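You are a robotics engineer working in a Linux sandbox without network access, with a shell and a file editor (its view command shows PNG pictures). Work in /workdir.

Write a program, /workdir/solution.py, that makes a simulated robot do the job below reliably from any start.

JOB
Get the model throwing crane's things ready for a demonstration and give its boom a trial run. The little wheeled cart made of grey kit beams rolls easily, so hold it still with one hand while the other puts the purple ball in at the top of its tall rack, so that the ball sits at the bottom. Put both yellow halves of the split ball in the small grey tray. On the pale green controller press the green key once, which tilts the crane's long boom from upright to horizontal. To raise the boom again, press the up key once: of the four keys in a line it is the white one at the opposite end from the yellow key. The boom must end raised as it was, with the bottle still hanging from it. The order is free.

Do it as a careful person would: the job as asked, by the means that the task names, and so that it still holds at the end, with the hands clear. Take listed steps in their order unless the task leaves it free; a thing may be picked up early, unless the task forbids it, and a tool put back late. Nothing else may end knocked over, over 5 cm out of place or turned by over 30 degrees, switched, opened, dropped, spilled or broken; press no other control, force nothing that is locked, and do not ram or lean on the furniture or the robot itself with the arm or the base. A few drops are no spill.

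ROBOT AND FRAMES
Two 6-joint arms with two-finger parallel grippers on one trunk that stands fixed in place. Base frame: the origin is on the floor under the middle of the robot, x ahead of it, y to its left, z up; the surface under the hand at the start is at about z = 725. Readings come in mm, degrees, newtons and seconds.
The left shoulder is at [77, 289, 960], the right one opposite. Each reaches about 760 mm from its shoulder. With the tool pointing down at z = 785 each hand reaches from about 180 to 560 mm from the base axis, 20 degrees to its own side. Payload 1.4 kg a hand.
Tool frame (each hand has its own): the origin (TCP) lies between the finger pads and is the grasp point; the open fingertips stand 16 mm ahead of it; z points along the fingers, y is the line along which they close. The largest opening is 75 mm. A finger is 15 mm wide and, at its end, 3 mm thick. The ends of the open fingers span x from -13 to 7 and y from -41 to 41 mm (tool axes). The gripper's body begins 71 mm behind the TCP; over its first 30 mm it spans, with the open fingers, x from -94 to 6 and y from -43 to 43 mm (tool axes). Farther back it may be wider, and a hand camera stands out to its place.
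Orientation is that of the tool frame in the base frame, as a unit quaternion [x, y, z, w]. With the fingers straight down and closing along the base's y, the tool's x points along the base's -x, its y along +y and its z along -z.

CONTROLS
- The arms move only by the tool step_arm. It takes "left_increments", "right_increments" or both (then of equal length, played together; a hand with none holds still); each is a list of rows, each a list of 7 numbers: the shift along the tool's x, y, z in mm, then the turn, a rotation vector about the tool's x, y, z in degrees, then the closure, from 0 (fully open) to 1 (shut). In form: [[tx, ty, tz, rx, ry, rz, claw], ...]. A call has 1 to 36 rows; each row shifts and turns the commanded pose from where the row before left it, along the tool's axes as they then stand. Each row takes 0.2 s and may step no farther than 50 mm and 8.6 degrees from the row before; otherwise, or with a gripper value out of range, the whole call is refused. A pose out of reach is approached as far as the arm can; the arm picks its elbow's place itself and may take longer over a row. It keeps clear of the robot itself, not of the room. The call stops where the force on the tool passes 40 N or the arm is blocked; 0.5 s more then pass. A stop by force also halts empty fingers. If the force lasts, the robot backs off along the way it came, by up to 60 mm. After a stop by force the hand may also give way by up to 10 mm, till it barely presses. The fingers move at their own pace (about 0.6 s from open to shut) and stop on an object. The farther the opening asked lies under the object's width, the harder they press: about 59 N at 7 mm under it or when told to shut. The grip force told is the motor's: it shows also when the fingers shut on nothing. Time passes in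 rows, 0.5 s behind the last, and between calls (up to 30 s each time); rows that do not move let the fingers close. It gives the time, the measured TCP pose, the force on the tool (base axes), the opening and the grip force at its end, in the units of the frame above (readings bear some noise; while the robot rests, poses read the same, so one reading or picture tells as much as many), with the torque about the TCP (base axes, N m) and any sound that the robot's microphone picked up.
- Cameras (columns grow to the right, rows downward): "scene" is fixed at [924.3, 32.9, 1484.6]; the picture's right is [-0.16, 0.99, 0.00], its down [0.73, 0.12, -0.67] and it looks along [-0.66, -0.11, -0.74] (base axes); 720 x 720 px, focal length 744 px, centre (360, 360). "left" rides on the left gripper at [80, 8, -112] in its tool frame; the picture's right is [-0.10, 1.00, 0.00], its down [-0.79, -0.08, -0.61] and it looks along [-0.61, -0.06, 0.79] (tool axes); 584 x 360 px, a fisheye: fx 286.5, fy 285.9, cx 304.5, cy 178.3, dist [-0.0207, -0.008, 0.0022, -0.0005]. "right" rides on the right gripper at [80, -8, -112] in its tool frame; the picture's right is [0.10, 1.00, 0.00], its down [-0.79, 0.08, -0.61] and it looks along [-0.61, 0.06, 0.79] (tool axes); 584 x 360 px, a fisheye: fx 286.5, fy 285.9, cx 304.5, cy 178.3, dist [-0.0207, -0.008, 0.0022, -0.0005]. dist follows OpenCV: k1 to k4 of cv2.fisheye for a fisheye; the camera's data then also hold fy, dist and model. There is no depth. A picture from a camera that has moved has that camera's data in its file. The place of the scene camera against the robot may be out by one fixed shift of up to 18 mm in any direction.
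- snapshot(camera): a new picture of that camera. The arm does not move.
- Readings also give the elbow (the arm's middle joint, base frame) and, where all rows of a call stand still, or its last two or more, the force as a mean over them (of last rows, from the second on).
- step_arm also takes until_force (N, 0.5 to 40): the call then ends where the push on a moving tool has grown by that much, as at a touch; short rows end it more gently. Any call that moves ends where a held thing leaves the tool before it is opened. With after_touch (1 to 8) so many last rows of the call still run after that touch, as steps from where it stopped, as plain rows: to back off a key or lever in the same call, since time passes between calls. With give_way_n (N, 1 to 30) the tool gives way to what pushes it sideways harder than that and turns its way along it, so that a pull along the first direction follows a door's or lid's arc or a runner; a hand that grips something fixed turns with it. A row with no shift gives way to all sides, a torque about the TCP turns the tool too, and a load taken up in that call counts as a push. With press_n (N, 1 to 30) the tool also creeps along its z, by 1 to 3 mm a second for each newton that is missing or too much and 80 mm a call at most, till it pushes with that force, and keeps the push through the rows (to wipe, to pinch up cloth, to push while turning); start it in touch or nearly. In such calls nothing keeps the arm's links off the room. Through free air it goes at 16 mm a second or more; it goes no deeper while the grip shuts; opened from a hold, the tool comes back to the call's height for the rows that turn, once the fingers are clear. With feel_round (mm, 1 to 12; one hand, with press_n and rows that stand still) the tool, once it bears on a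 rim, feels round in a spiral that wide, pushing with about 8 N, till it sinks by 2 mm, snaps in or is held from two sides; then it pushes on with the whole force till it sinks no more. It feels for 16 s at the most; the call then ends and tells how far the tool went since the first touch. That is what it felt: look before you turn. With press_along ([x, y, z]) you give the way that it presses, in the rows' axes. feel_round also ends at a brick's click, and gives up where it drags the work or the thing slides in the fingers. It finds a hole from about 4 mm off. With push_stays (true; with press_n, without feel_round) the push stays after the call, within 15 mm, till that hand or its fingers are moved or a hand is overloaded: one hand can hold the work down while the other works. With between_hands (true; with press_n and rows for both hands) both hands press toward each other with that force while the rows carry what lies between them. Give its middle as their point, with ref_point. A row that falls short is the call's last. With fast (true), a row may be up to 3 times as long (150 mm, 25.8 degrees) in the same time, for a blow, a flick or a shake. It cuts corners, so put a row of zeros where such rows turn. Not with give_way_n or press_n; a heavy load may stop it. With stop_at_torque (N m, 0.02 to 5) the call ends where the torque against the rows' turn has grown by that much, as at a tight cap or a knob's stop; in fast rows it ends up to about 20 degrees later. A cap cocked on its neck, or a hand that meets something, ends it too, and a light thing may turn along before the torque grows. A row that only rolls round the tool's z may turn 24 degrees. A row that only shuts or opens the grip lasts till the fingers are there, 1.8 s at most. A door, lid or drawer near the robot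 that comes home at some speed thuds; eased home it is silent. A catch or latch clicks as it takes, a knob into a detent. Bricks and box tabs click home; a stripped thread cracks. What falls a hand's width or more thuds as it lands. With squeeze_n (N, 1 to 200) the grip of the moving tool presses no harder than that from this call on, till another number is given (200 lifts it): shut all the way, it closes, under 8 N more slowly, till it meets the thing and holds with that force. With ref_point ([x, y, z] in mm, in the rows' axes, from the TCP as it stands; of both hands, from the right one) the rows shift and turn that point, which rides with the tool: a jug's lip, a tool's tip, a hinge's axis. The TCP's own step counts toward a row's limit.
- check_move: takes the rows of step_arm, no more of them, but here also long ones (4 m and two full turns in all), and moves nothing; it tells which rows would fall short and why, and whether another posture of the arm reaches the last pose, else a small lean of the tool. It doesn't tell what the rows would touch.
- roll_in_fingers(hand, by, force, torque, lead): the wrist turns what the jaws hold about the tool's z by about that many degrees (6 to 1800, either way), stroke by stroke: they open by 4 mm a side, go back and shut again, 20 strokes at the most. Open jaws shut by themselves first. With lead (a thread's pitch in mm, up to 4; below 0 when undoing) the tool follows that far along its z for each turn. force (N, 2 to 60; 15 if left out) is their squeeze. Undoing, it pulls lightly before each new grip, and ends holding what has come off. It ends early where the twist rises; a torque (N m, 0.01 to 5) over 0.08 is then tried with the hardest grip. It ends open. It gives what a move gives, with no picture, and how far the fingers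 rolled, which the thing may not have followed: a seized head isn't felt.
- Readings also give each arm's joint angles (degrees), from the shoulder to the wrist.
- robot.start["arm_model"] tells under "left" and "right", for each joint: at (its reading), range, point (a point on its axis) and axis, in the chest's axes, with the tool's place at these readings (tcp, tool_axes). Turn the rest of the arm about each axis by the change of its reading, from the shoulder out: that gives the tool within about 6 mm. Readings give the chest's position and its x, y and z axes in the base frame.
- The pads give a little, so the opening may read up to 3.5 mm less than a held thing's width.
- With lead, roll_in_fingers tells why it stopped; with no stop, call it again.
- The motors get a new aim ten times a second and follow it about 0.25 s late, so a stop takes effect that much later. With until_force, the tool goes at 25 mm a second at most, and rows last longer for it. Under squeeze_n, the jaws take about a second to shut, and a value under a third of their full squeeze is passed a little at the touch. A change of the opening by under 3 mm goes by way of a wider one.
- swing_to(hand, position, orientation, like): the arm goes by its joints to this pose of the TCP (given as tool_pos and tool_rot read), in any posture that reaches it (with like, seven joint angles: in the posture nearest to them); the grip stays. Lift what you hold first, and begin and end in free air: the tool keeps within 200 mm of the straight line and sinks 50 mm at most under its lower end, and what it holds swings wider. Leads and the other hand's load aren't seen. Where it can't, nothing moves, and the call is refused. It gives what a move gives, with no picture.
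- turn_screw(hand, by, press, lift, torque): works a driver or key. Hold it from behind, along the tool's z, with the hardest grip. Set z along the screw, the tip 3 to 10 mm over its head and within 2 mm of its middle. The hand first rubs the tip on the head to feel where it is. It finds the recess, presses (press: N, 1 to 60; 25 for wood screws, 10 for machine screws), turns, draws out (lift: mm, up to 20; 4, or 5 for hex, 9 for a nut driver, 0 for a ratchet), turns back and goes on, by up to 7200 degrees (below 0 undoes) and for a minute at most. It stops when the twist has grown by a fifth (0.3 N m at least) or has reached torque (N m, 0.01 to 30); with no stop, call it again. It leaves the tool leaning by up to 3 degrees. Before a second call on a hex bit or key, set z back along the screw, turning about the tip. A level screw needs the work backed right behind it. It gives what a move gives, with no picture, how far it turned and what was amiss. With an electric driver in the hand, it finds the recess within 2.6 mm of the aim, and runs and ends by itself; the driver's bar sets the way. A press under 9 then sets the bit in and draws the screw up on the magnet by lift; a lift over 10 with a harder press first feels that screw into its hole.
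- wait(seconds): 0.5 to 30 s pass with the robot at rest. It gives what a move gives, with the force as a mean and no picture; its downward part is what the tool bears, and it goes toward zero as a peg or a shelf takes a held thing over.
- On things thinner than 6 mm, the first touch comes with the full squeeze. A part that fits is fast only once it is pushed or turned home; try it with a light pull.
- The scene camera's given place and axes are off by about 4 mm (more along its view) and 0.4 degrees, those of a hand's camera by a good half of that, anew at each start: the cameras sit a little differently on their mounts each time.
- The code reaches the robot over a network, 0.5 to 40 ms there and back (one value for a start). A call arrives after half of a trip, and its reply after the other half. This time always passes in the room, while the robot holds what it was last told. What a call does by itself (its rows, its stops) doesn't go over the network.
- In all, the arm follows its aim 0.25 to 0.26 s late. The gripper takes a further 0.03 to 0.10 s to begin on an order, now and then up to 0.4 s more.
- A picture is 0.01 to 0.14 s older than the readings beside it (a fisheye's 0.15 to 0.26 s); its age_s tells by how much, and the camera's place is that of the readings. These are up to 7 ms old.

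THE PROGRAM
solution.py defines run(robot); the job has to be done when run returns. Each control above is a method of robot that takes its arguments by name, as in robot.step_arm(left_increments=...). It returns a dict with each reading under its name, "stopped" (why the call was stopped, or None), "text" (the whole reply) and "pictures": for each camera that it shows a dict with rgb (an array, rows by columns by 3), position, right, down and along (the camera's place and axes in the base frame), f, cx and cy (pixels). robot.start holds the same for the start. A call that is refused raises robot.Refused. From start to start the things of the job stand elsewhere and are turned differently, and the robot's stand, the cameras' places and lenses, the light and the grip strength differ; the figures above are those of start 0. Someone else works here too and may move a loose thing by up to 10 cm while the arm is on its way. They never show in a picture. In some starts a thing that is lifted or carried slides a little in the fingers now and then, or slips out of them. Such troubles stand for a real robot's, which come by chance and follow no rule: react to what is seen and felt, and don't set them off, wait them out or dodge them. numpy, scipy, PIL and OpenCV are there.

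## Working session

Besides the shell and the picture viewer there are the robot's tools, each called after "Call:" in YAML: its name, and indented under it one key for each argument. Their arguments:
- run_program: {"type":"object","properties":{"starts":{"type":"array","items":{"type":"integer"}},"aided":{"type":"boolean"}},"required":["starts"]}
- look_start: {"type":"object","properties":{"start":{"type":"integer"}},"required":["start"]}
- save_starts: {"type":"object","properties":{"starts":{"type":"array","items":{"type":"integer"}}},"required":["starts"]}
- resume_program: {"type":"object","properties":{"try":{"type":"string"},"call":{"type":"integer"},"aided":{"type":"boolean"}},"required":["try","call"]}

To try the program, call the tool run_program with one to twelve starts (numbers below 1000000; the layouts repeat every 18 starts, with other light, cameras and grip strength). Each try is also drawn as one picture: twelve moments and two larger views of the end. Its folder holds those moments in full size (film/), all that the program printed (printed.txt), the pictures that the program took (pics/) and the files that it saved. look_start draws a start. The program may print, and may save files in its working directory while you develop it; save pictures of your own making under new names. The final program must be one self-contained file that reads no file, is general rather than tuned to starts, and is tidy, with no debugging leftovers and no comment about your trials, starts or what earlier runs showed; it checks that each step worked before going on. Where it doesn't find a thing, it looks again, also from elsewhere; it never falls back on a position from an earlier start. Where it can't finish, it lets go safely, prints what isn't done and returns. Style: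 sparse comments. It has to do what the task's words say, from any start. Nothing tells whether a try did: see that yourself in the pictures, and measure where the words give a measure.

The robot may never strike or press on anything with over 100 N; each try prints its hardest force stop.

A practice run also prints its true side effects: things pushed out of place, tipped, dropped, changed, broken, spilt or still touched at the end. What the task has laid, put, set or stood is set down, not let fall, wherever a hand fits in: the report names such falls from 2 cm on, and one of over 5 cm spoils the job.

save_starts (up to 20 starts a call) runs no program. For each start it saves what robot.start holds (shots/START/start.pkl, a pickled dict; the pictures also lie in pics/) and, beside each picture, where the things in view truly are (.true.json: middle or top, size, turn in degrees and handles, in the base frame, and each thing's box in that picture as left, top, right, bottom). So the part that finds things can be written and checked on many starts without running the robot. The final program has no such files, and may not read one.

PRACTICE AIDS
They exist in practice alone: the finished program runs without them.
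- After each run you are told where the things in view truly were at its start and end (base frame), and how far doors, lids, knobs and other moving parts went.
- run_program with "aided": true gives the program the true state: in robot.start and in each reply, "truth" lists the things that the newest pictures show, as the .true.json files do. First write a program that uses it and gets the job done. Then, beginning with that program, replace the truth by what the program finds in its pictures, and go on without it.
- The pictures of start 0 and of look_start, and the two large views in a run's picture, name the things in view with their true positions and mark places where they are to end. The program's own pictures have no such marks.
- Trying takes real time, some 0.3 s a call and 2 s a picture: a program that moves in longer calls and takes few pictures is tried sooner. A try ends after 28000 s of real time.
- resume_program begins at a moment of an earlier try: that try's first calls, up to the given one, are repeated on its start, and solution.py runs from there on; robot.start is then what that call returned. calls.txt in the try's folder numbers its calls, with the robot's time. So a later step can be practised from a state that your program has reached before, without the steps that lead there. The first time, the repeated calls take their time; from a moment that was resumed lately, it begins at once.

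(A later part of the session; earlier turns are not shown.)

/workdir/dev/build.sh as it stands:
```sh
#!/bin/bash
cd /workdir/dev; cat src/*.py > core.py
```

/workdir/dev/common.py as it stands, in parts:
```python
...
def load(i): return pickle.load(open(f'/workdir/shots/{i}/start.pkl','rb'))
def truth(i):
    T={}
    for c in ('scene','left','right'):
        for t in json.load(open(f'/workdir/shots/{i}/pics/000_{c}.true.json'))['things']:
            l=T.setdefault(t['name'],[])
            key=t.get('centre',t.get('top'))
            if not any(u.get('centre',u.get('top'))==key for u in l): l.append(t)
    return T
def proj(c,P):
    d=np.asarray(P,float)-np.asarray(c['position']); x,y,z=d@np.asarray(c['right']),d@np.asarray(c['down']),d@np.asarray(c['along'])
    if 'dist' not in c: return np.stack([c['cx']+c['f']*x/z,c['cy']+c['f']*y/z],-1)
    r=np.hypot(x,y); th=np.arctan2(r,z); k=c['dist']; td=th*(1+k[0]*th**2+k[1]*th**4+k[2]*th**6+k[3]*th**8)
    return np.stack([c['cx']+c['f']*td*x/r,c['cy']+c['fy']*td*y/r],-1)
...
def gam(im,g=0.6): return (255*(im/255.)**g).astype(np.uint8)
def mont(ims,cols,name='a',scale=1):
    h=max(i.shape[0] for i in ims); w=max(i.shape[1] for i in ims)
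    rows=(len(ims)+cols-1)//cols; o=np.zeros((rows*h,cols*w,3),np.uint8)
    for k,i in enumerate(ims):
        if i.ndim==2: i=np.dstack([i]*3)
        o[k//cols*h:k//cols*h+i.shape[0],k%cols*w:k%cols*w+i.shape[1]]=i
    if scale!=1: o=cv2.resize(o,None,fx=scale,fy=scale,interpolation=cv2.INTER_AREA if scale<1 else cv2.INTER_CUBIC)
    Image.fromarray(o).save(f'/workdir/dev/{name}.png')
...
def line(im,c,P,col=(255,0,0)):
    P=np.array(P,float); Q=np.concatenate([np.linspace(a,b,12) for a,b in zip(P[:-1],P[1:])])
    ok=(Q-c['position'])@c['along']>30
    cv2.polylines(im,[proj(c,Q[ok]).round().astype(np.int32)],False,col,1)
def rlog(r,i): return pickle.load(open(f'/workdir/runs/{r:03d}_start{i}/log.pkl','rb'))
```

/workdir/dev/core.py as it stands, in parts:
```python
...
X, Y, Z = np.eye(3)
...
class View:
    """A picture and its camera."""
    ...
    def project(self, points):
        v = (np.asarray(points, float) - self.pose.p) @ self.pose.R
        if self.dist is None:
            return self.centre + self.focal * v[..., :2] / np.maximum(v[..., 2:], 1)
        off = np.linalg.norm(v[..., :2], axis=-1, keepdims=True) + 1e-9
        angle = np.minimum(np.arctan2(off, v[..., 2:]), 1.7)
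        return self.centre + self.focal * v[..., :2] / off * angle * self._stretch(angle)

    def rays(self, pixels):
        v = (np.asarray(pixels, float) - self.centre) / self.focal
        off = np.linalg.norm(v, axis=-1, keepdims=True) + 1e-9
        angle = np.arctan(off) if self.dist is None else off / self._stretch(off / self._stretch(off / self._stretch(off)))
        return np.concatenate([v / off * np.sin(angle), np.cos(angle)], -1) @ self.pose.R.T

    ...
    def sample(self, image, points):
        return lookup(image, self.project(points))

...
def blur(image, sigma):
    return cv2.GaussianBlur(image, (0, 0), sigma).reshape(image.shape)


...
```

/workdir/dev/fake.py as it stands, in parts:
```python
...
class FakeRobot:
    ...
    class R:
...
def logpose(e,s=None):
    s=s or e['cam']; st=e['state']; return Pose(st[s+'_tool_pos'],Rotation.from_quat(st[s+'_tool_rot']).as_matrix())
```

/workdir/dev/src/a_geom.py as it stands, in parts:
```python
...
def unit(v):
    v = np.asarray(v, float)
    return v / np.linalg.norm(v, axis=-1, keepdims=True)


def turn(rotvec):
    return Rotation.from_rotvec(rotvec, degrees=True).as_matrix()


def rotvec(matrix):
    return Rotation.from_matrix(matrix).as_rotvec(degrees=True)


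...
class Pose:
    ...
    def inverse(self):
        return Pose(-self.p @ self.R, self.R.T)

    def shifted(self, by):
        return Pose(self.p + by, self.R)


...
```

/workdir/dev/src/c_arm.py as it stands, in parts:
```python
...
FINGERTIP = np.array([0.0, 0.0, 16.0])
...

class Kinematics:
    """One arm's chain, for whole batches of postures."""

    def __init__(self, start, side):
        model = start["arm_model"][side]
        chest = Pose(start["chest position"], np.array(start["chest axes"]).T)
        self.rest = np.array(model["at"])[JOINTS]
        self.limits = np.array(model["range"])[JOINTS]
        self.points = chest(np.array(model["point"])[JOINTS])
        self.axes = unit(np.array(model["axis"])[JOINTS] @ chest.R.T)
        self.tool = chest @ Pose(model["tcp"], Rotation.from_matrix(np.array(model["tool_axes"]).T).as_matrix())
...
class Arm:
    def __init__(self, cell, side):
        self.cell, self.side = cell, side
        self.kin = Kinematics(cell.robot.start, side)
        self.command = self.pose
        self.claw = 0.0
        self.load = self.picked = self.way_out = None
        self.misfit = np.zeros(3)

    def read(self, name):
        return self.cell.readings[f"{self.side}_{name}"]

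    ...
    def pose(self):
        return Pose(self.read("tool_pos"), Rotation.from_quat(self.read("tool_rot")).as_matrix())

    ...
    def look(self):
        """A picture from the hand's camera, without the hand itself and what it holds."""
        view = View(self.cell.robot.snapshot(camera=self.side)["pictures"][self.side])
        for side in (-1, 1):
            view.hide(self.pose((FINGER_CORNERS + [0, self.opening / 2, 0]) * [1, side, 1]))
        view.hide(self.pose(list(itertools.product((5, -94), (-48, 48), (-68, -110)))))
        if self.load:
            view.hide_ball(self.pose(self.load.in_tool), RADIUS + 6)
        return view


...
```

View /workdir/dev/a.png

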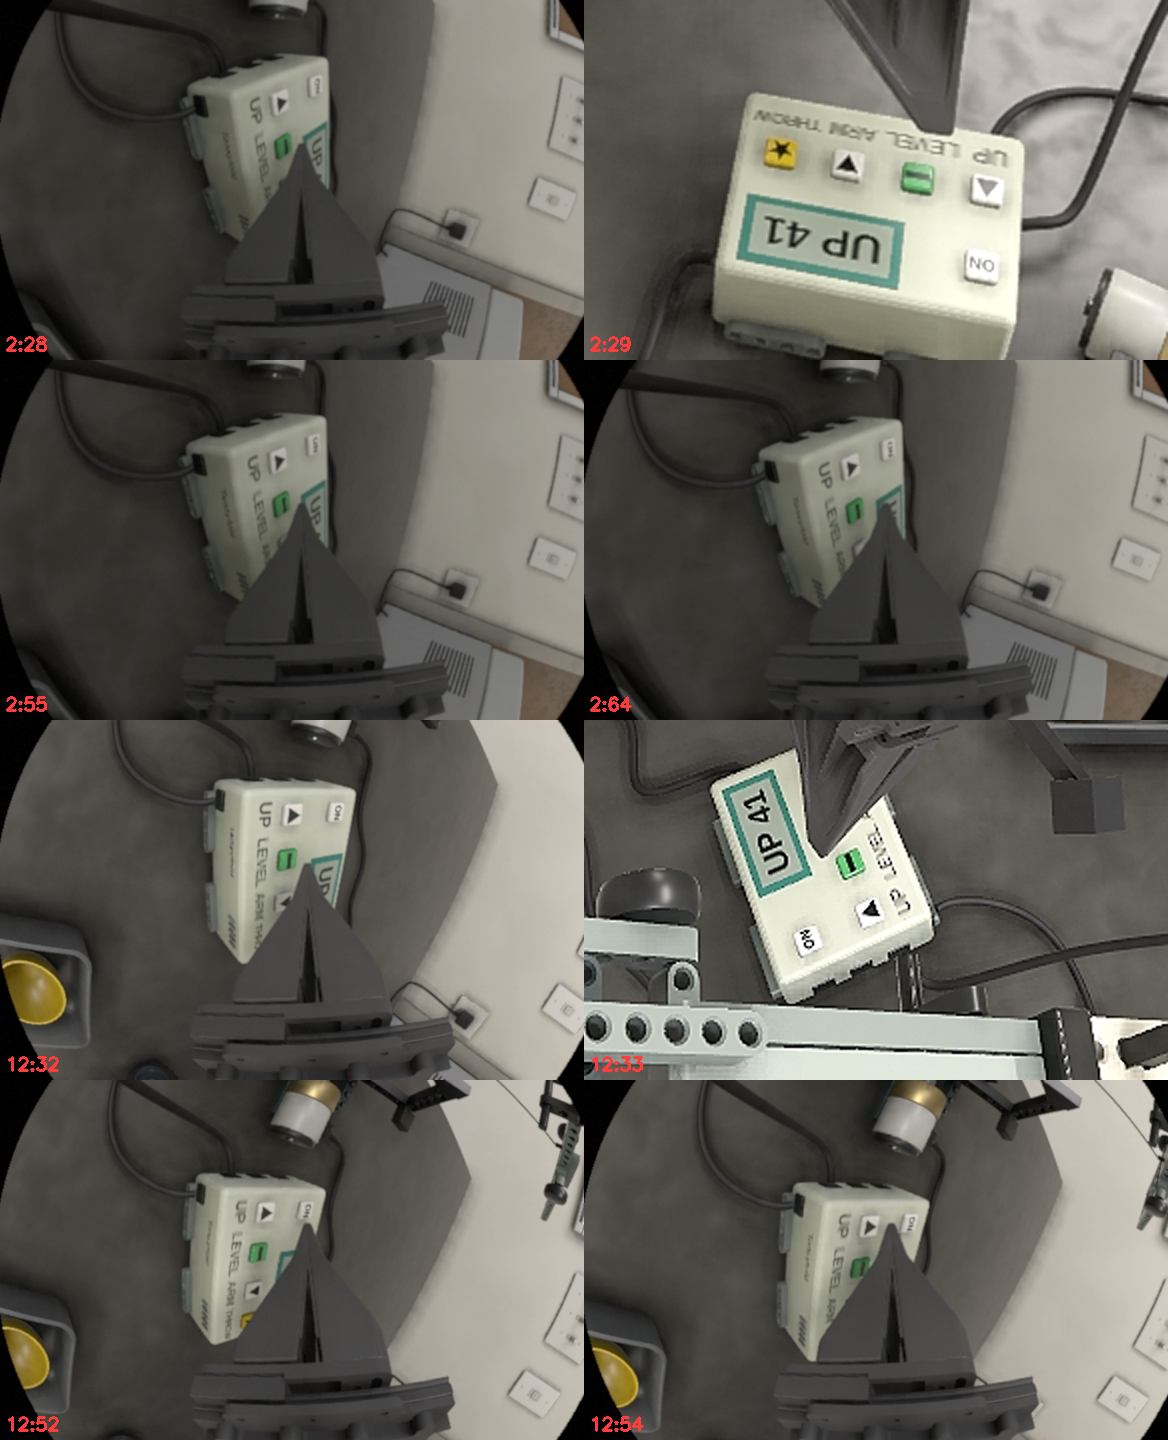

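Call:
save_starts:
  starts: [18,19,20,21,22,23,24,25,26,27,28,29,30,31,32,33,34,35,36,37]

```text
shots/18: start.pkl, pics/000_scene.true.json, pics/000_right.true.json, pics/000_left.true.json
shots/19: start.pkl, pics/000_scene.true.json, pics/000_right.true.json, pics/000_left.true.json
shots/20: start.pkl, pics/000_scene.true.json, pics/000_right.true.json, pics/000_left.true.json
shots/21: start.pkl, pics/000_scene.true.json, pics/000_right.true.json, pics/000_left.true.json
shots/22: start.pkl, pics/000_scene.true.json, pics/000_right.true.json, pics/000_left.true.json
shots/23: start.pkl, pics/000_scene.true.json, pics/000_right.true.json, pics/000_left.true.json
shots/24: start.pkl, pics/000_scene.true.json, pics/000_right.true.json, pics/000_left.true.json
shots/25: start.pkl, pics/000_scene.true.json, pics/000_right.true.json, pics/000_left.true.json
shots/26: start.pkl, pics/000_scene.true.json, pics/000_right.true.json, pics/000_left.true.json
shots/27: start.pkl, pics/000_scene.true.json, pics/000_right.true.json, pics/000_left.true.json
shots/28: start.pkl, pics/000_scene.true.json, pics/000_right.true.json, pics/000_left.true.json
shots/29: start.pkl, pics/000_scene.true.json, pics/000_right.true.json, pics/000_left.true.json
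shots/30: start.pkl, pics/000_scene.true.json, pics/000_right.true.json, pics/000_left.true.json
shots/31: start.pkl, pics/000_scene.true.json, pics/000_right.true.json, pics/000_left.true.json
shots/32: start.pkl, pics/000_scene.true.json, pics/000_right.true.json, pics/000_left.true.json
shots/33: start.pkl, pics/000_scene.true.json, pics/000_right.true.json, pics/000_left.true.json
shots/34: start.pkl, pics/000_scene.true.json, pics/000_right.true.json, pics/000_left.true.json
shots/35: start.pkl, pics/000_scene.true.json, pics/000_right.true.json, pics/000_left.true.json
shots/36: start.pkl, pics/000_scene.true.json, pics/000_right.true.json, pics/000_left.true.json
shots/37: start.pkl, pics/000_scene.true.json, pics/000_right.true.json, pics/000_left.true.json
```

Call:
save_starts:
  starts: [38,39,40,41,42,43,44,45,46,47,48,49,50,51,52,53,54,55,56,57]

```text
shots/38: start.pkl, pics/000_scene.true.json, pics/000_right.true.json, pics/000_left.true.json
shots/39: start.pkl, pics/000_scene.true.json, pics/000_right.true.json, pics/000_left.true.json
shots/40: start.pkl, pics/000_scene.true.json, pics/000_right.true.json, pics/000_left.true.json
shots/41: start.pkl, pics/000_scene.true.json, pics/000_right.true.json, pics/000_left.true.json
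shots/42: start.pkl, pics/000_scene.true.json, pics/000_right.true.json, pics/000_left.true.json
shots/43: start.pkl, pics/000_scene.true.json, pics/000_right.true.json, pics/000_left.true.json
shots/44: start.pkl, pics/000_scene.true.json, pics/000_right.true.json, pics/000_left.true.json
shots/45: start.pkl, pics/000_scene.true.json, pics/000_right.true.json, pics/000_left.true.json
shots/46: start.pkl, pics/000_scene.true.json, pics/000_right.true.json, pics/000_left.true.json
shots/47: start.pkl, pics/000_scene.true.json, pics/000_right.true.json, pics/000_left.true.json
shots/48: start.pkl, pics/000_scene.true.json, pics/000_right.true.json, pics/000_left.true.json
shots/49: start.pkl, pics/000_scene.true.json, pics/000_right.true.json, pics/000_left.true.json
shots/50: start.pkl, pics/000_scene.true.json, pics/000_right.true.json, pics/000_left.true.json
shots/51: start.pkl, pics/000_scene.true.json, pics/000_right.true.json, pics/000_left.true.json
shots/52: start.pkl, pics/000_scene.true.json, pics/000_right.true.json, pics/000_left.true.json
shots/53: start.pkl, pics/000_scene.true.json, pics/000_right.true.json, pics/000_left.true.json
shots/54: start.pkl, pics/000_scene.true.json, pics/000_right.true.json, pics/000_left.true.json
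shots/55: start.pkl, pics/000_scene.true.json, pics/000_right.true.json, pics/000_left.true.json
shots/56: start.pkl, pics/000_scene.true.json, pics/000_right.true.json, pics/000_left.true.json
shots/57: start.pkl, pics/000_scene.true.json, pics/000_right.true.json, pics/000_left.true.json
```

```bash
cd /workdir/dev; python - <<'E'
from common import *
for i in list(range(18,24))+list(range(36,42)):
    c=load(i)['pictures']['scene']; T=truth(i); k=np.array(T['level key'][0]['centre']); d=k-c['position']; print(i,np.array(c['position']),round(c['f']),proj(c,k),np.round(d/np.linalg.norm(d),2).tolist(),round(np.linalg.norm(d)),k,T['ball cart'][0]['centre'],T['plastic ball'][0]['centre'])
ims=[cv2.resize(gam(load(i)['pictures']['scene']['rgb'],.8),None,fx=.33,fy=.33,interpolation=cv2.INTER_AREA) for i in range(18,48)]
mont(ims,6)
E
```

```text
18 [ 863.6  -14.8 1541.1] 736 [418.7 641.5] [-0.28, 0.06, -0.96] 804 [640.  30. 770.] [323.0, -133.0, 834.0] [499.0, -235.0, 751.0]
19 [ 631.1  403.3 1494.2] 800 [163.2 515.6] [0.05, -0.49, -0.87] 833 [675.  -6. 770.] [424.0, -144.0, 834.0] [589.0, -303.0, 751.0]
20 [1041.3 -232.4 1336.6] 908 [498.9 647.3] [-0.51, 0.32, -0.8] 712 [675.  -6. 770.] [424.0, -144.0, 834.0] [590.0, -250.0, 751.0]
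21 [ 655.6  357.3 1522.3] 757 [175.3 570.6] [-0.02, -0.4, -0.92] 821 [640.  30. 770.] [347.0, -122.0, 834.0] [513.0, -254.0, 751.0]
22 [ 946.9 -262.8 1422.5] 820 [522.4 589.3] [-0.39, 0.38, -0.84] 778 [640.  30. 770.] [389.0, -108.0, 834.0] [544.0, -268.0, 751.0]
23 [1101.5 -101.2 1279.6] 891 [477.1 629.8] [-0.66, 0.19, -0.73] 700 [640.  30. 770.] [367.0, -137.0, 834.0] [524.0, -240.0, 751.0]
36 [1029.2  -37.  1372. ] 906 [450.4 622.2] [-0.54, 0.09, -0.84] 720 [640.  30. 770.] [323.0, -133.0, 834.0] [499.0, -235.0, 751.0]
37 [1087.1 -189.5 1343.5] 804 [485.3 592. ] [-0.56, 0.25, -0.79] 730 [675.  -6. 770.] [424.0, -144.0, 834.0] [589.0, -303.0, 751.0]
38 [1057.5 -235.4 1311.4] 908 [499.4 626.6] [-0.55, 0.33, -0.77] 701 [675.  -6. 770.] [424.0, -144.0, 834.0] [590.0, -250.0, 751.0]
39 [1003.7 -166.  1353.5] 812 [490.9 592.7] [-0.51, 0.27, -0.82] 715 [640.  30. 770.] [347.0, -122.0, 834.0] [513.0, -254.0, 751.0]
40 [ 926.1 -135.4 1481.1] 781 [470.7 580.2] [-0.36, 0.21, -0.91] 784 [640.  30. 770.] [389.0, -108.0, 834.0] [544.0, -268.0, 751.0]
41 [1047.5   86.5 1348.4] 886 [405.1 636.9] [-0.57, -0.08, -0.81] 710 [640.  30. 770.] [367.0, -137.0, 834.0] [524.0, -240.0, 751.0]
```

View /workdir/dev/a.png

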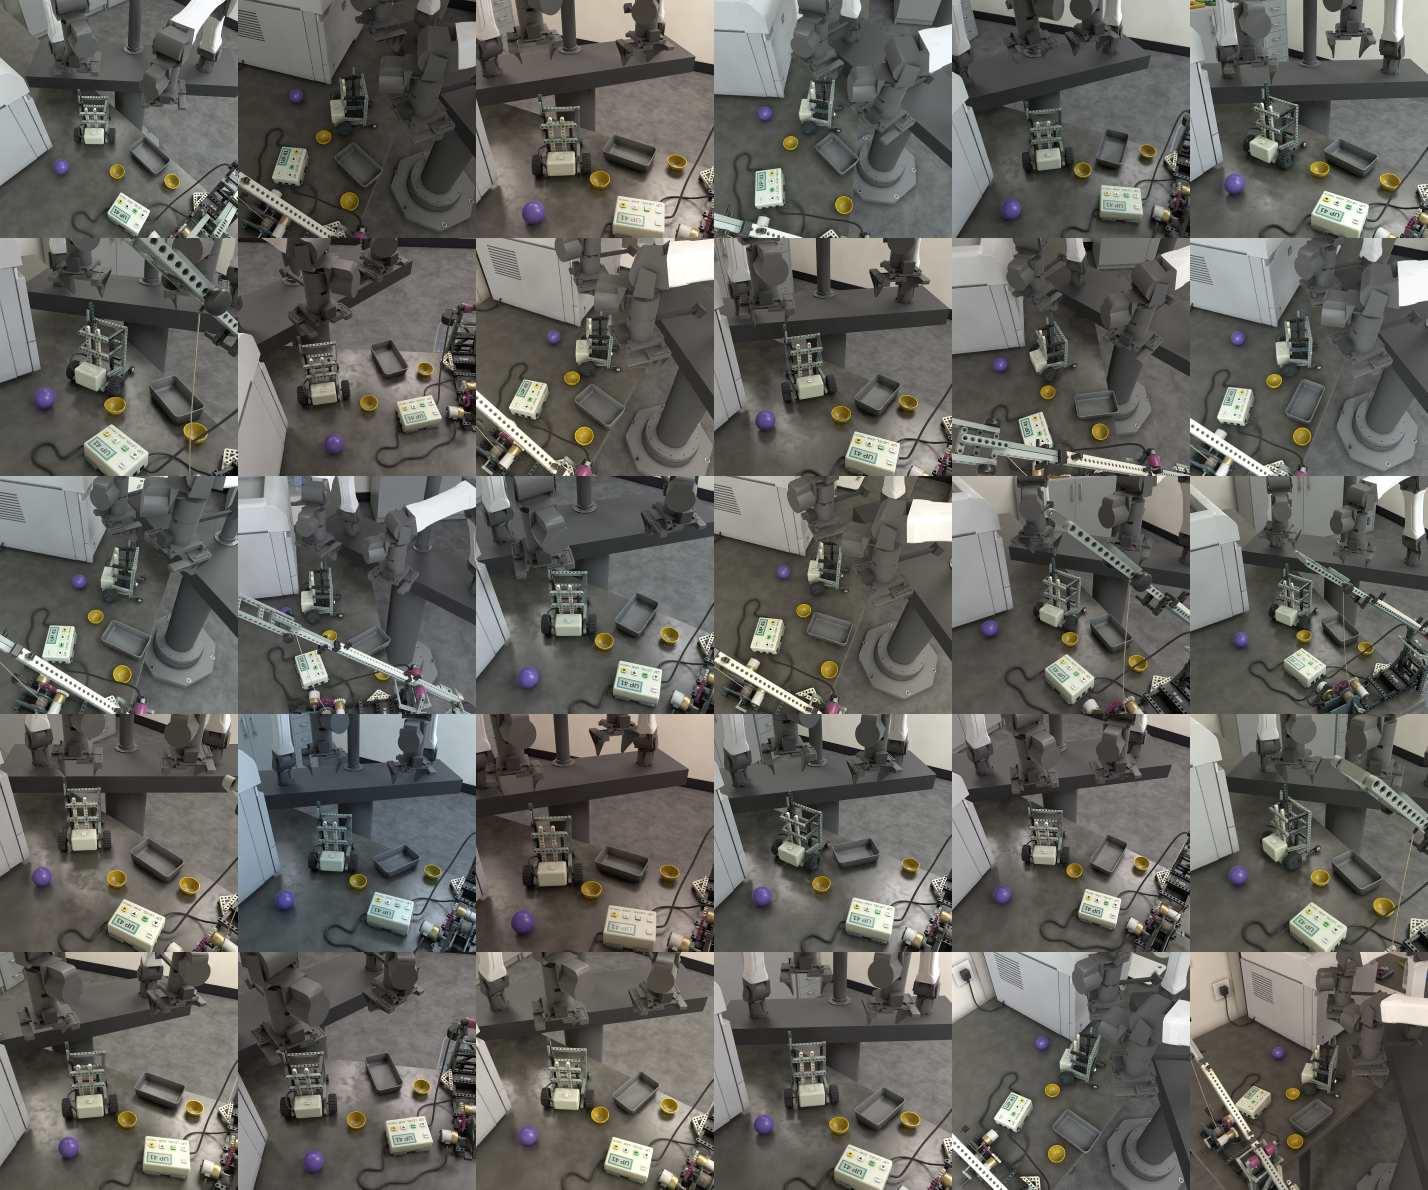

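```bash
cd /workdir/dev; python - <<'E'
from fake import *
ims=[]
for i in (0,2,12,37):
    s=load(i); p=s['pictures']['left']; im=gam(p['rgb'],.6)[110:]
    ims.append(cv2.resize(im,None,fx=1.3,fy=1.3,interpolation=cv2.INTER_CUBIC))
    T=Pose(s['left_tool_pos'],Rotation.from_quat(s['left_tool_rot']).as_matrix()); v=View(p); c=T.inverse()@v.pose
    print(i,c.p,np.round(c.R[:,2],3).tolist(),p['f'],p['fy'],p['cx'],p['cy'],p['dist'],s['left_gripper_width'])
mont(ims,2)
E
```

```text
0 [  78.5    7.1 -112.6] [-0.609, -0.059, 0.791] 286.5 285.9 304.5 178.3 [-0. -0.  0. -0.] 75.2
2 [  79.1    8.5 -112.5] [-0.611, -0.06, 0.789] 286.5 285.9 304.5 178.3 [-0. -0.  0. -0.] 75.1
12 [  80.     7.  -112.7] [-0.609, -0.06, 0.791] 286.5 285.9 304.5 178.3 [-0. -0.  0. -0.] 74.9
37 [  80.1    8.4 -112.5] [-0.608, -0.057, 0.792] 286.5 285.9 304.5 178.3 [-0. -0.  0. -0.] 74.9
```

View /workdir/dev/a.png

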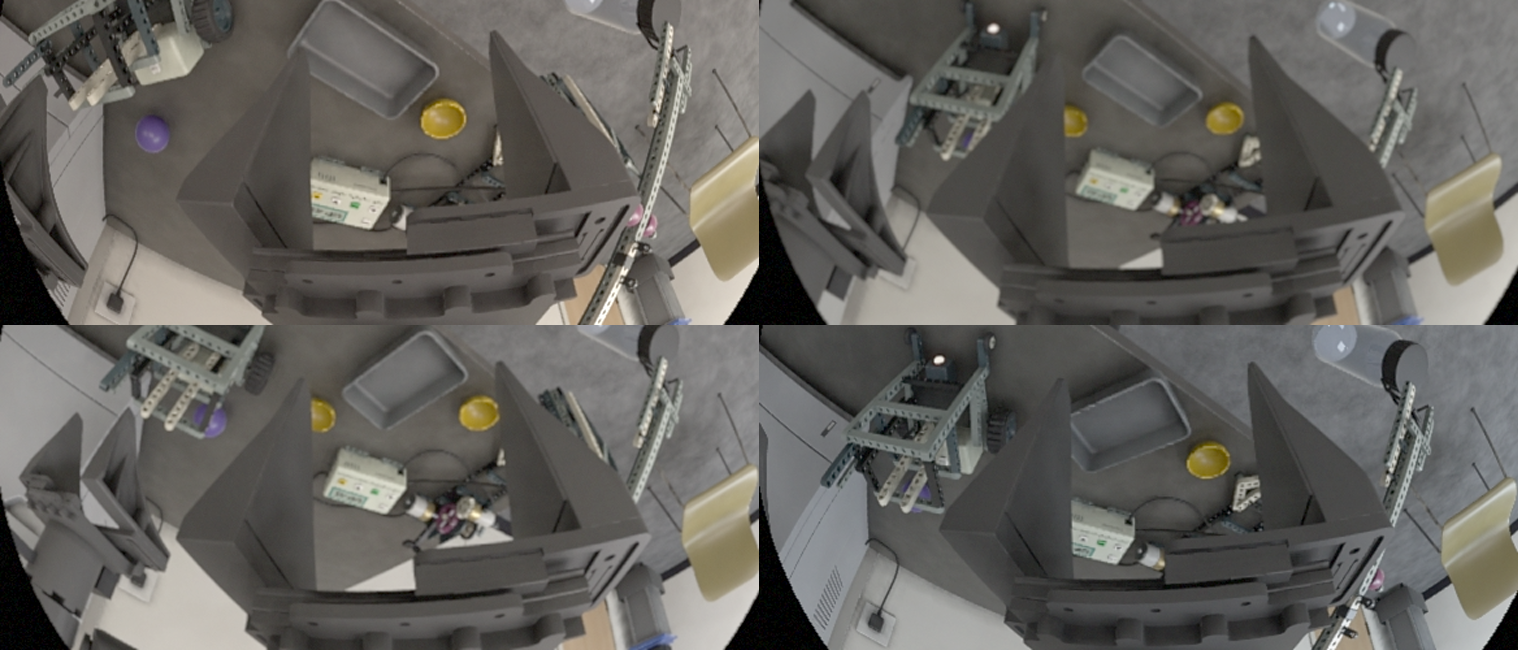

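```bash
cd /workdir/dev; cat > m1.py <<'E'
from fake import *
N=58
def toolview(i,side):
    s=load(i); v=View(s['pictures'][side]); T=Pose(s[side+'_tool_pos'],Rotation.from_quat(s[side+'_tool_rot']).as_matrix()); v.pose=T.inverse()@v.pose; v.opening=s[side+'_gripper_width']; return v
if __name__=='__main__':
  out={}
  for side in ('left','right'):
    V=[toolview(i,side) for i in range(N)]
    nom=Pose(np.mean([v.pose.p for v in V],0),Rotation.from_matrix([v.pose.R for v in V]).mean().as_matrix()); print(nom.p,np.std([v.pose.p for v in V],0),np.std([rotvec(nom.R.T@v.pose.R) for v in V],0).round(2).tolist())
    ref=toolview(0,side); ref.pose=nom
    px=np.stack(np.meshgrid(np.arange(584),np.arange(360)),-1); r=ref.rays(px)
    t=(7-nom.p[0])/np.minimum(r[...,0],-.05); P=nom.p+r*np.minimum(t,200)[...,None]
    G=[np.log(v.rgb.astype(np.float32).mean(2)+10) for v in V]
    mask=np.zeros((360,584),np.uint8)
    for y in (-1,1): cv2.fillPoly(mask,[ref.project(np.array([(7,36*y,16),(7,41*y,16),(7,48*y,-25),(7,60*y,-60),(7,34*y,-62)])).astype(np.int32)],1)
    cv2.fillPoly(mask,[ref.project(np.array([(7,-42,-76),(7,0,-76),(7,42,-76),(7,42,-110),(7,-42,-110)])).astype(np.int32)],1)
    mask[354:]=0; m=mask>0; X=np.zeros((N,6))
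    def warp(k,x,img,pts): V[k].pose=Pose(nom.p+x[:3],turn(x[3:])@nom.R); return V[k].sample(img,pts)
    for it,s in enumerate((4,4,3,2,2,1.3,1.3,1,1)):
        B=[blur(g,s)-blur(g,2.5*s) for g in G]; B=[np.tanh(b/.04) for b in B]
        W=[warp(k,X[k],B[k],P[m][::3]) for k in range(N)]; T=W[0] if it==0 else np.mean(W,0)
        for k in range(N):
            f=lambda x:np.r_[(warp(k,x,B[k],P[m][::3])-T)*.15,x/[4,4,4,.25,.25,.25]*.5]
            x=X[k]
            for _ in range(5):
                e=f(x); J=np.stack([(f(x+d)-f(x-d))/2/d.sum() for d in np.diag([.15]*3+[.1]*3)],1); x=x-1.3*np.linalg.lstsq(J,e,rcond=None)[0]
            X[k]=x
        X-=X.mean(0)
    print(X.std(0).round(2).tolist()); print({k:X[k].round(1).tolist() for k in (0,1,2,5,6,9,12,16)})
    W=np.array([warp(k,X[k],G[k],P) for k in range(N)]); W-=W[:,m].mean(1)[:,None,None]
    gm=np.mean([np.tanh(np.hypot(*np.gradient(blur(w,.8)))/.03) for w in W],0)
    out[side]=dict(nom=nom,X=X,mean=np.median(W,0),gm=gm)
  pickle.dump(out,open('mount.pkl','wb'))
  ims=[]
  for side in out: ims+=[np.clip(128+250*out[side]['mean'],0,255).astype(np.uint8)[110:,110:520],(255*out[side]['gm']).astype(np.uint8)[110:,110:520]]
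  mont(ims,2,scale=2)
E
timeout 550 python m1.py
```

```text
[  79.5    7.8 -112.5] [0.6 0.6 0.2] [0.07, 0.06, 0.07]
[1.9, 1.11, 2.63, 0.12, 0.15, 0.09]
{0: [-0.5, -0.7, 0.1, 0.1, -0.2, -0.0], 1: [2.4, -0.6, 1.4, 0.0, -0.0, 0.1], 2: [-0.4, 0.1, 4.5, -0.0, -0.1, 0.1], 5: [-0.3, -2.0, -3.8, 0.1, 0.3, -0.0], 6: [1.5, 2.3, 0.1, -0.2, 0.1, -0.1], 9: [-1.5, -0.7, 1.6, 0.1, -0.2, -0.0], 12: [0.0, -2.1, 3.8, 0.0, -0.2, 0.1], 16: [-0.7, -0.5, -1.4, -0.1, 0.1, 0.1]}
[  79.6   -7.7 -110.6] [0.7 0.7 0.2] [0.06, 0.07, 0.07]
[1.6, 1.2, 1.91, 0.15, 0.13, 0.11]
{0: [-0.5, -0.0, 1.8, -0.0, -0.2, 0.2], 1: [-1.2, -2.1, 1.5, -0.1, -0.1, 0.2], 2: [1.4, 1.0, -0.5, -0.2, 0.1, 0.0], 5: [-0.4, 0.4, 1.0, -0.2, 0.0, -0.1], 6: [0.9, 1.7, -1.5, -0.1, 0.1, -0.2], 9: [3.7, 0.1, -5.9, -0.1, 0.3, 0.0], 12: [-0.0, -1.3, -1.3, -0.2, -0.0, 0.2], 16: [2.9, 1.1, -2.0, -0.0, 0.1, -0.1]}
```

View /workdir/dev/a.png

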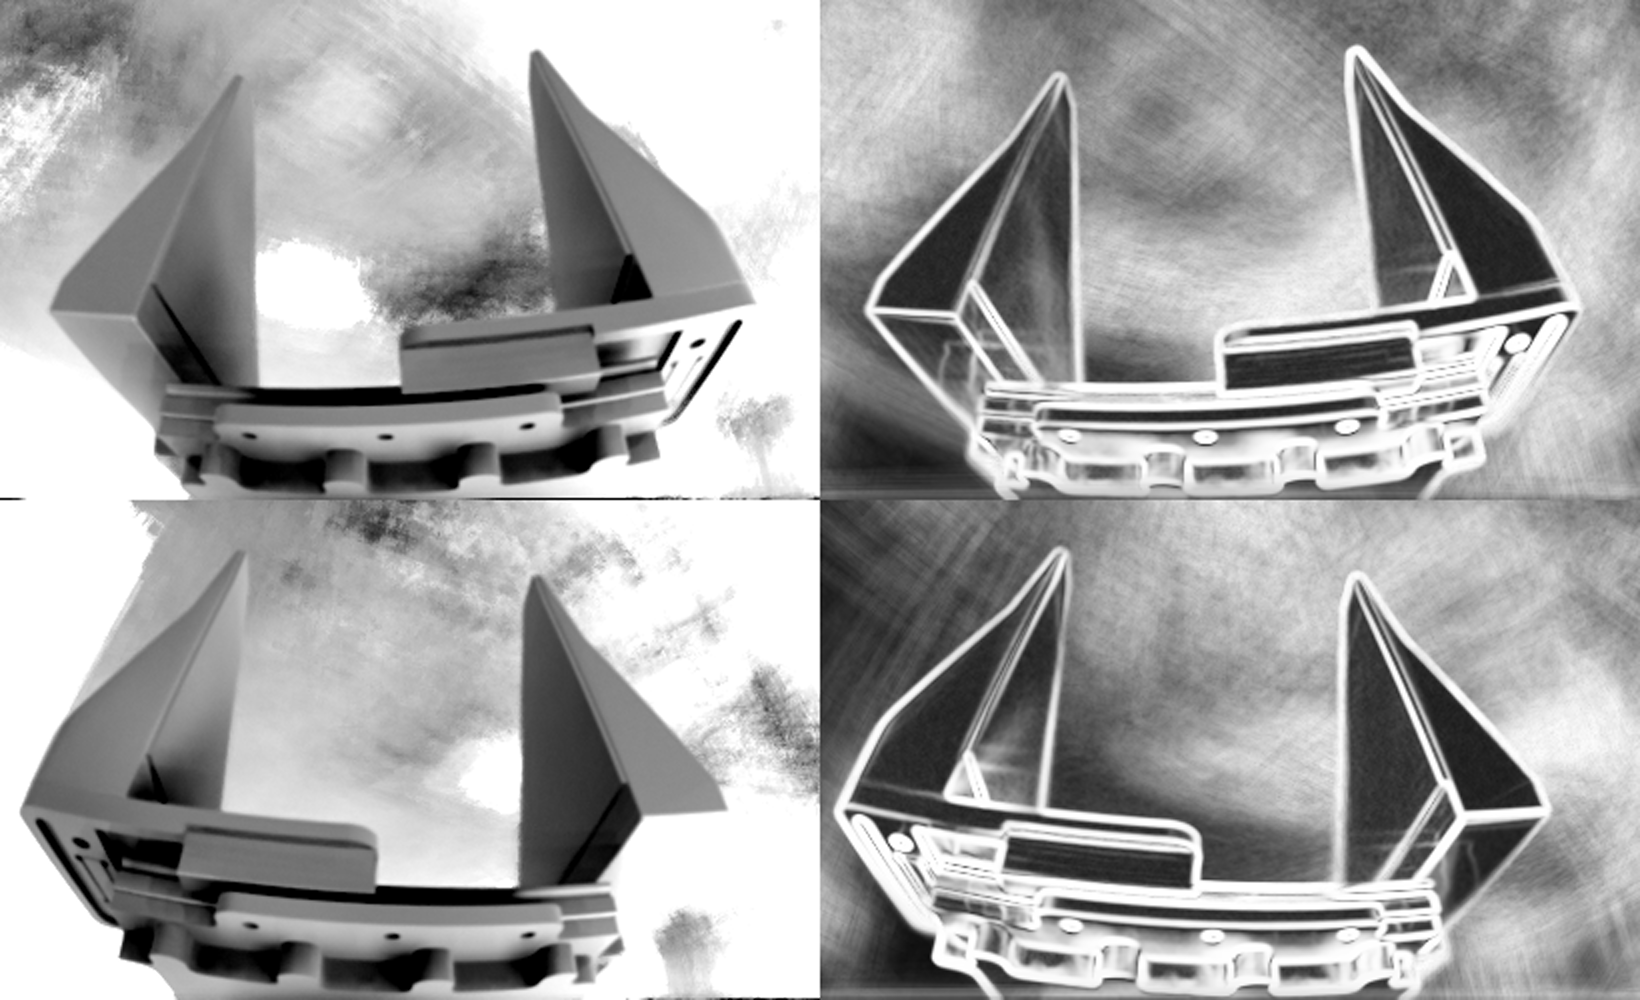

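```bash
cd /workdir/dev; python - <<'E'
from fake import *
for i in (2,12,9):
    L=rlog(18,i); s=load(i)
    for side in ('left','right'):
        T=Pose(s[side+'_tool_pos'],Rotation.from_quat(s[side+'_tool_rot']).as_matrix()); c0=T.inverse()@View(s['pictures'][side]).pose
        C=[logpose(e).inverse()@View(e['pic']).pose for e in L if e['cam']==side]
        print(i,side,c0.p,np.mean([c.p for c in C],0),np.std([c.p for c in C],0).round(2).tolist(),np.mean([rotvec(c.R@c0.R.T) for c in C],0).round(2).tolist(),np.std([rotvec(c.R@c0.R.T) for c in C],0).round(2).tolist())
print([k for k in s['pictures']['left']], s['pictures']['left'].get('age_s'))
o=pickle.load(open('mount.pkl','rb'))
im=np.clip(128+250*o['left']['mean'],0,255).astype(np.uint8)[120:,120:500]; im=cv2.resize(np.dstack([im]*3),None,fx=4,fy=4,interpolation=cv2.INTER_CUBIC)
for u in range(120,500,20): cv2.putText(im,str(u),((u-120)*4,12),0,.4,(255,0,0),1); im[::8,(u-120)*4+1]=(255,0,0)
for v in range(120,360,20): cv2.putText(im,str(v),(0,(v-120)*4),0,.4,(255,0,0),1); im[(v-120)*4+1,::8]=(255,0,0)
mont([im],1)
E
```

```text
2 left [  79.1    8.5 -112.5] [  80.     8.5 -111.9] [0.57, 0.25, 0.36] [-0.13, 0.19, 0.07] [0.06, 0.08, 0.06]
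2 right [  79.8   -6.9 -110.4] [  79.5   -6.8 -110.7] [0.73, 0.37, 0.19] [0.06, 0.05, 0.04] [0.07, 0.06, 0.05]
12 left [  80.     7.  -112.7] [  78.9    7.7 -112.6] [0.41, 0.39, 0.34] [0.05, -0.01, -0.04] [0.06, 0.06, 0.05]
12 right [  78.9   -8.6 -110.6] [  79.5   -8.3 -110.2] [0.2, 0.59, 0.17] [0.03, -0.05, -0.0] [0.05, 0.04, 0.03]
9 left [  79.5    7.3 -112.2] [  79.     7.7 -112.2] [0.41, 0.56, 0.34] [-0.09, -0.14, 0.03] [0.04, 0.06, 0.04]
9 right [  78.5   -8.2 -110.8] [  79.3   -7.9 -110.5] [0.24, 0.78, 0.22] [-0.01, -0.02, 0.04] [0.04, 0.06, 0.04]
['position', 'right', 'down', 'along', 'f', 'cx', 'cy', 'fy', 'dist', 'model', 'age_s', 'rgb'] 0.182
```

View /workdir/dev/a.png

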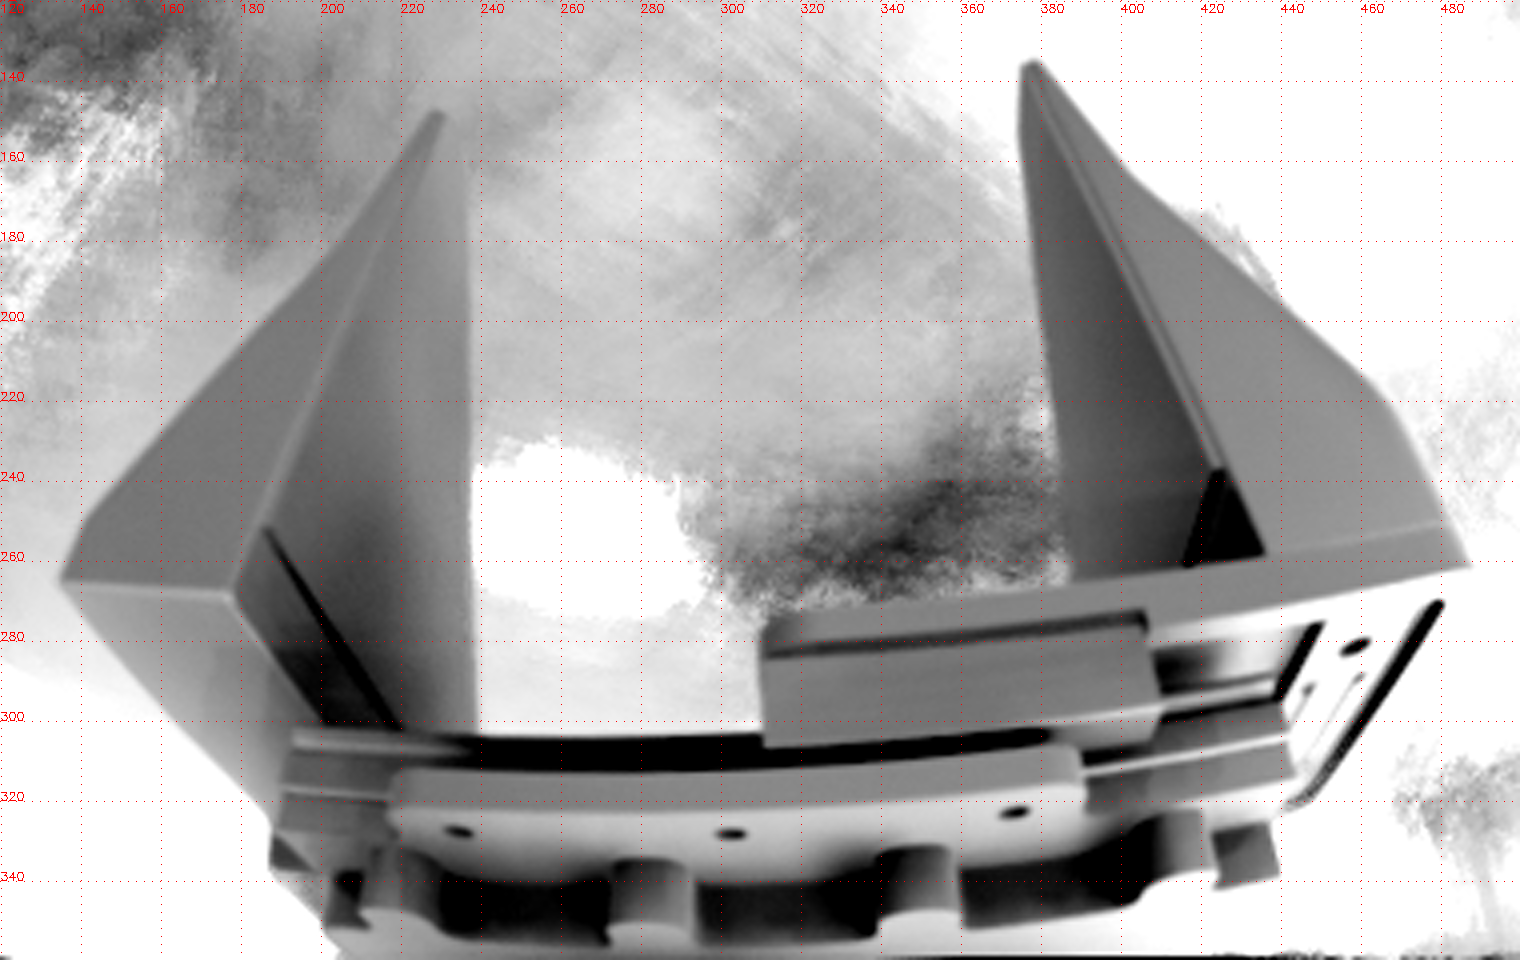

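```bash
cd /workdir/dev; cat > m2.py <<'E'
from m1 import *
from scipy.optimize import minimize
o=pickle.load(open('mount.pkl','rb')); ref=toolview(0,'left'); ref.pose=o['left']['nom']
def lift(uv,ax,val):
    r=ref.rays(np.array(uv,float)); return ref.pose.p+r*((val-ref.pose.p[ax])/r[:,ax:ax+1])
L=[([(380,135.5),(403.7,165),(464.5,217.5),(487.5,261),(407.5,277)],0,7),([(379,141),(435.7,258.7)],0,7),([(374.7,157.5),(387.7,265)],1,37.5),
   ([(387.7,265.7),(310,275.5),(310.7,306)],0,7),([(228,148),(203.7,178),(141,250.5),(135,265.7),(177,269.5),(229,152)],0,7),([(237,165),(239.5,302.5)],1,-37.5),
   ([(222.5,312),(387.5,305.7)],0,7),([(220,322),(390,315.7)],0,7)]
lines=[lift(*l) for l in L]
V=[toolview(i,'left') for i in range(N)]; nom=ref.pose
for v,x in zip(V,o['left']['X']): v.pose=Pose(nom.p+x[:3],turn(x[3:])@nom.R); v.sl=np.dstack(np.gradient(blur(np.log(v.rgb.astype(np.float32).mean(2)+10),1))[::-1])
def seg(a,b):
    P=np.linspace(a,b,22)[1:-1]; d=unit(ref.project(P+.01*(b-a))-ref.project(P)); n=d[:,::-1]*[1,-1]
    return np.array([np.tanh((v.sample(v.sl,P)*n).sum(1)/.03) for v in V[:40]])
out=[]
for l,(uv,ax,val) in zip(lines,L):
    free=[k for k in range(3) if k!=ax]
    def mk(x): m=l.copy(); m[:,free]+=x.reshape(-1,2); return m
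    f=lambda x:-sum(np.abs(seg(a,b)).mean() for a,b in zip(mk(x),mk(x)[1:]))+.004*(x**2).sum()
    r=minimize(f,np.zeros(2*len(l)),method='Powell',options=dict(xtol=.05,ftol=1e-3,maxiter=3)); m=mk(r.x); out.append(m)
    print(m.round(1).tolist(),[(round(float(seg(a,b).mean()),2),round(float(np.abs(seg(a,b)).mean()),2)) for a,b in zip(m,m[1:])],np.abs(r.x).max().round(1))
pickle.dump(out,open('edges.pkl','wb'))
E
timeout 580 python m2.py; python - <<'E'
import pickle
c=pickle.load(open('/workdir/runs/018_start9/calls.pkl','rb'))
print([r for n,k,r in c if n=='snapshot'][1])
E
```

```text
[[7.0, 39.3, 11.8], [7.0, 44.8, -14.4], [7.0, 59.2, -48.9], [7.0, 60.0, -69.5], [7.0, 31.7, -69.8]] [(0.96, 0.99), (0.5, 0.94), (0.7, 0.91), (0.99, 0.99)] 0.4
[[7.0, 38.8, 6.5], [7.0, 42.4, -65.3]] [(0.73, 0.73)] 1.0
[[-7.9, 37.5, 12.8], [-38.8, 37.5, -34.9]] [(-0.61, 0.9)] 0.8
[[7.0, 25.2, -64.3], [7.0, 1.9, -65.4], [7.0, 2.5, -77.0]] [(-0.07, 0.92), (-0.34, 0.94)] 0.9
[[7.0, -40.2, 11.6], [7.0, -44.3, -12.3], [7.0, -62.2, -55.5], [7.0, -62.0, -62.6], [7.0, -41.9, -62.6], [7.0, -36.5, 8.1]] [(-0.46, 0.82), (-0.81, 0.93), (-0.97, 0.97), (-0.94, 0.94), (0.19, 0.59)] 1.4
[[-5.4, -37.5, 14.1], [-48.1, -37.5, -46.0]] [(0.7, 0.89)] 0.4
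[[7.0, -22.7, -78.2], [7.0, 23.7, -78.3]] [(-1.0, 1.0)] 0.2
[[7.0, -22.2, -81.4], [7.0, 24.0, -81.4]] [(-0.96, 0.96)] 0.8
{'stopped': None, 'text': 'taken', 'taken': ''}
```

```bash
cd /workdir/dev; python - <<'E'
def sub(p,a,b):
    p='/workdir/dev/src/'+p; s=open(p).read(); assert s.count(a)==1,(p,a,s.count(a)); open(p,'w').write(s.replace(a,b))
sub('c_arm.py','''

class Kinematics:''','''# Edges of the open left gripper that its camera sees; the right one is its mirror image.
GRIPPER_EDGES = [
    [(7, 39.3, 12.2), (7, 44.8, -14), (7, 59.2, -48.5), (7, 60, -69.1), (7, 31.7, -69.4)],
    [(7, -40.2, 12), (7, -44.3, -11.9), (7, -62.2, -55.1), (7, -62, -62.2), (7, -41.9, -62.2)],
    [(-7.9, 37.5, 13.2), (-38.8, 37.5, -34.5)], [(-5.4, -37.5, 14.5), (-48.1, -37.5, -45.6)],
    [(7, 25.2, -63.9), (7, 1.9, -65), (7, 2.5, -76.6)],
    [(7, -22.7, -77.8), (7, 23.7, -77.9)], [(7, -22.2, -81), (7, 24, -81)]]


def find_mount(view, tool, side):
    """Where the camera truly sits in the tool frame, from the open gripper's edges in its picture."""
    ends = np.array([pair for line in GRIPPER_EDGES for pair in zip(line, line[1:])]) * [1, 1 if side == "left" else -1, 1]
    points = tool(np.linspace(ends[:, 0], ends[:, 1], 14))
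    across = unit(view.project(points[2:]) - view.project(points[:-2]))[..., ::-1] * [1, -1]
    grey, shift = np.log(view.rgb.astype(np.float32).mean(2) + 10), np.zeros(3)
    for sigma, step, count in ((1.6, 0.7, 12), (1.0, 0.2, 5)):
        slopes = np.dstack(np.gradient(blur(grey, sigma))[::-1])

        def fit(shifts):
            found = view.sample(slopes, points[1:-1] - shifts[:, None, None])
            return np.tanh(np.abs((found * across).sum(-1)) / 0.03).mean((1, 2))

        shifts = shift + step * np.array(list(itertools.product(range(-count, count + 1), repeat=3)))
        scores = np.concatenate([fit(part) for part in np.array_split(shifts, 25)]) - 5e-4 * (shifts ** 2).sum(1)
        shift = shifts[np.argmax(scores)]
    return tool.inverse() @ view.pose.shifted(shift)


class Kinematics:''')
sub('c_arm.py','''        self.command = self.pose
        self.claw = 0.0
''','''        self.command = self.pose
        self.mount = find_mount(View(cell.robot.start["pictures"][side]), self.pose, side)
        self.claw = 0.0
''')
sub('c_arm.py','''["pictures"][self.side])
''','''["pictures"][self.side])
        view.pose = self.pose @ self.mount
''')
E
./build.sh; cat > m3.py <<'E'
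from m1 import *
import time
o=pickle.load(open('mount.pkl','rb')); M={}
for side in ('left','right'):
    t=time.time(); E=[]
    for i in range(N):
        s=load(i); T=Pose(s[side+'_tool_pos'],Rotation.from_quat(s[side+'_tool_rot']).as_matrix()); m=find_mount(View(s['pictures'][side]),T,side); M[i,side]=m
        x=o[side]['X'][i]; true=Pose(o[side]['nom'].p+x[:3],turn(x[3:])@o[side]['nom'].R)
        E.append(np.r_[m.p,(m@true.inverse())(FINGERTIP)-FINGERTIP])
    E=np.array(E); print(side,time.time()-t,E.mean(0),E.std(0).round(2).tolist(),np.abs(E[:,3:]-E[:,3:].mean(0)).max(0)); print({k:E[k,:3] for k in (0,1,2,5,9,12,16)})
pickle.dump(M,open('mounts.pkl','wb'))
E
timeout 580 python m3.py
```

```text
left 30.45221185684204 [  79.4    7.8 -112.1   -0.    -0.     0.4] [2.18, 1.38, 2.72, 0.35, 0.26, 0.32] [0.8 0.6 1. ]
{0: array([  79. ,    7.1, -112.4]), 1: array([  81.2,    6.9, -110.7]), 2: array([  78.4,    7.6, -107.1]), 5: array([  80.2,    5.3, -116.2]), 9: array([  77.4,    6.9, -110.8]), 12: array([  79.2,    5.4, -108.5]), 16: array([  79.2,    7.2, -113.6])}
right 30.05488085746765 [  79.6   -7.7 -112.1    0.1    0.1   -1.6] [1.77, 1.53, 2.0, 0.31, 0.22, 0.3] [0.8 0.7 0.9]
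{0: array([  78.9,   -7.7, -110.4]), 1: array([  78.4,  -10.1, -110.7]), 2: array([  81. ,   -6.8, -112.3]), 5: array([  79.4,   -6.9, -111. ]), 9: array([  84.5,   -7.5, -118.4]), 12: array([  79.6,   -8.7, -113.6]), 16: array([  83.2,   -6. , -114.3])}
```

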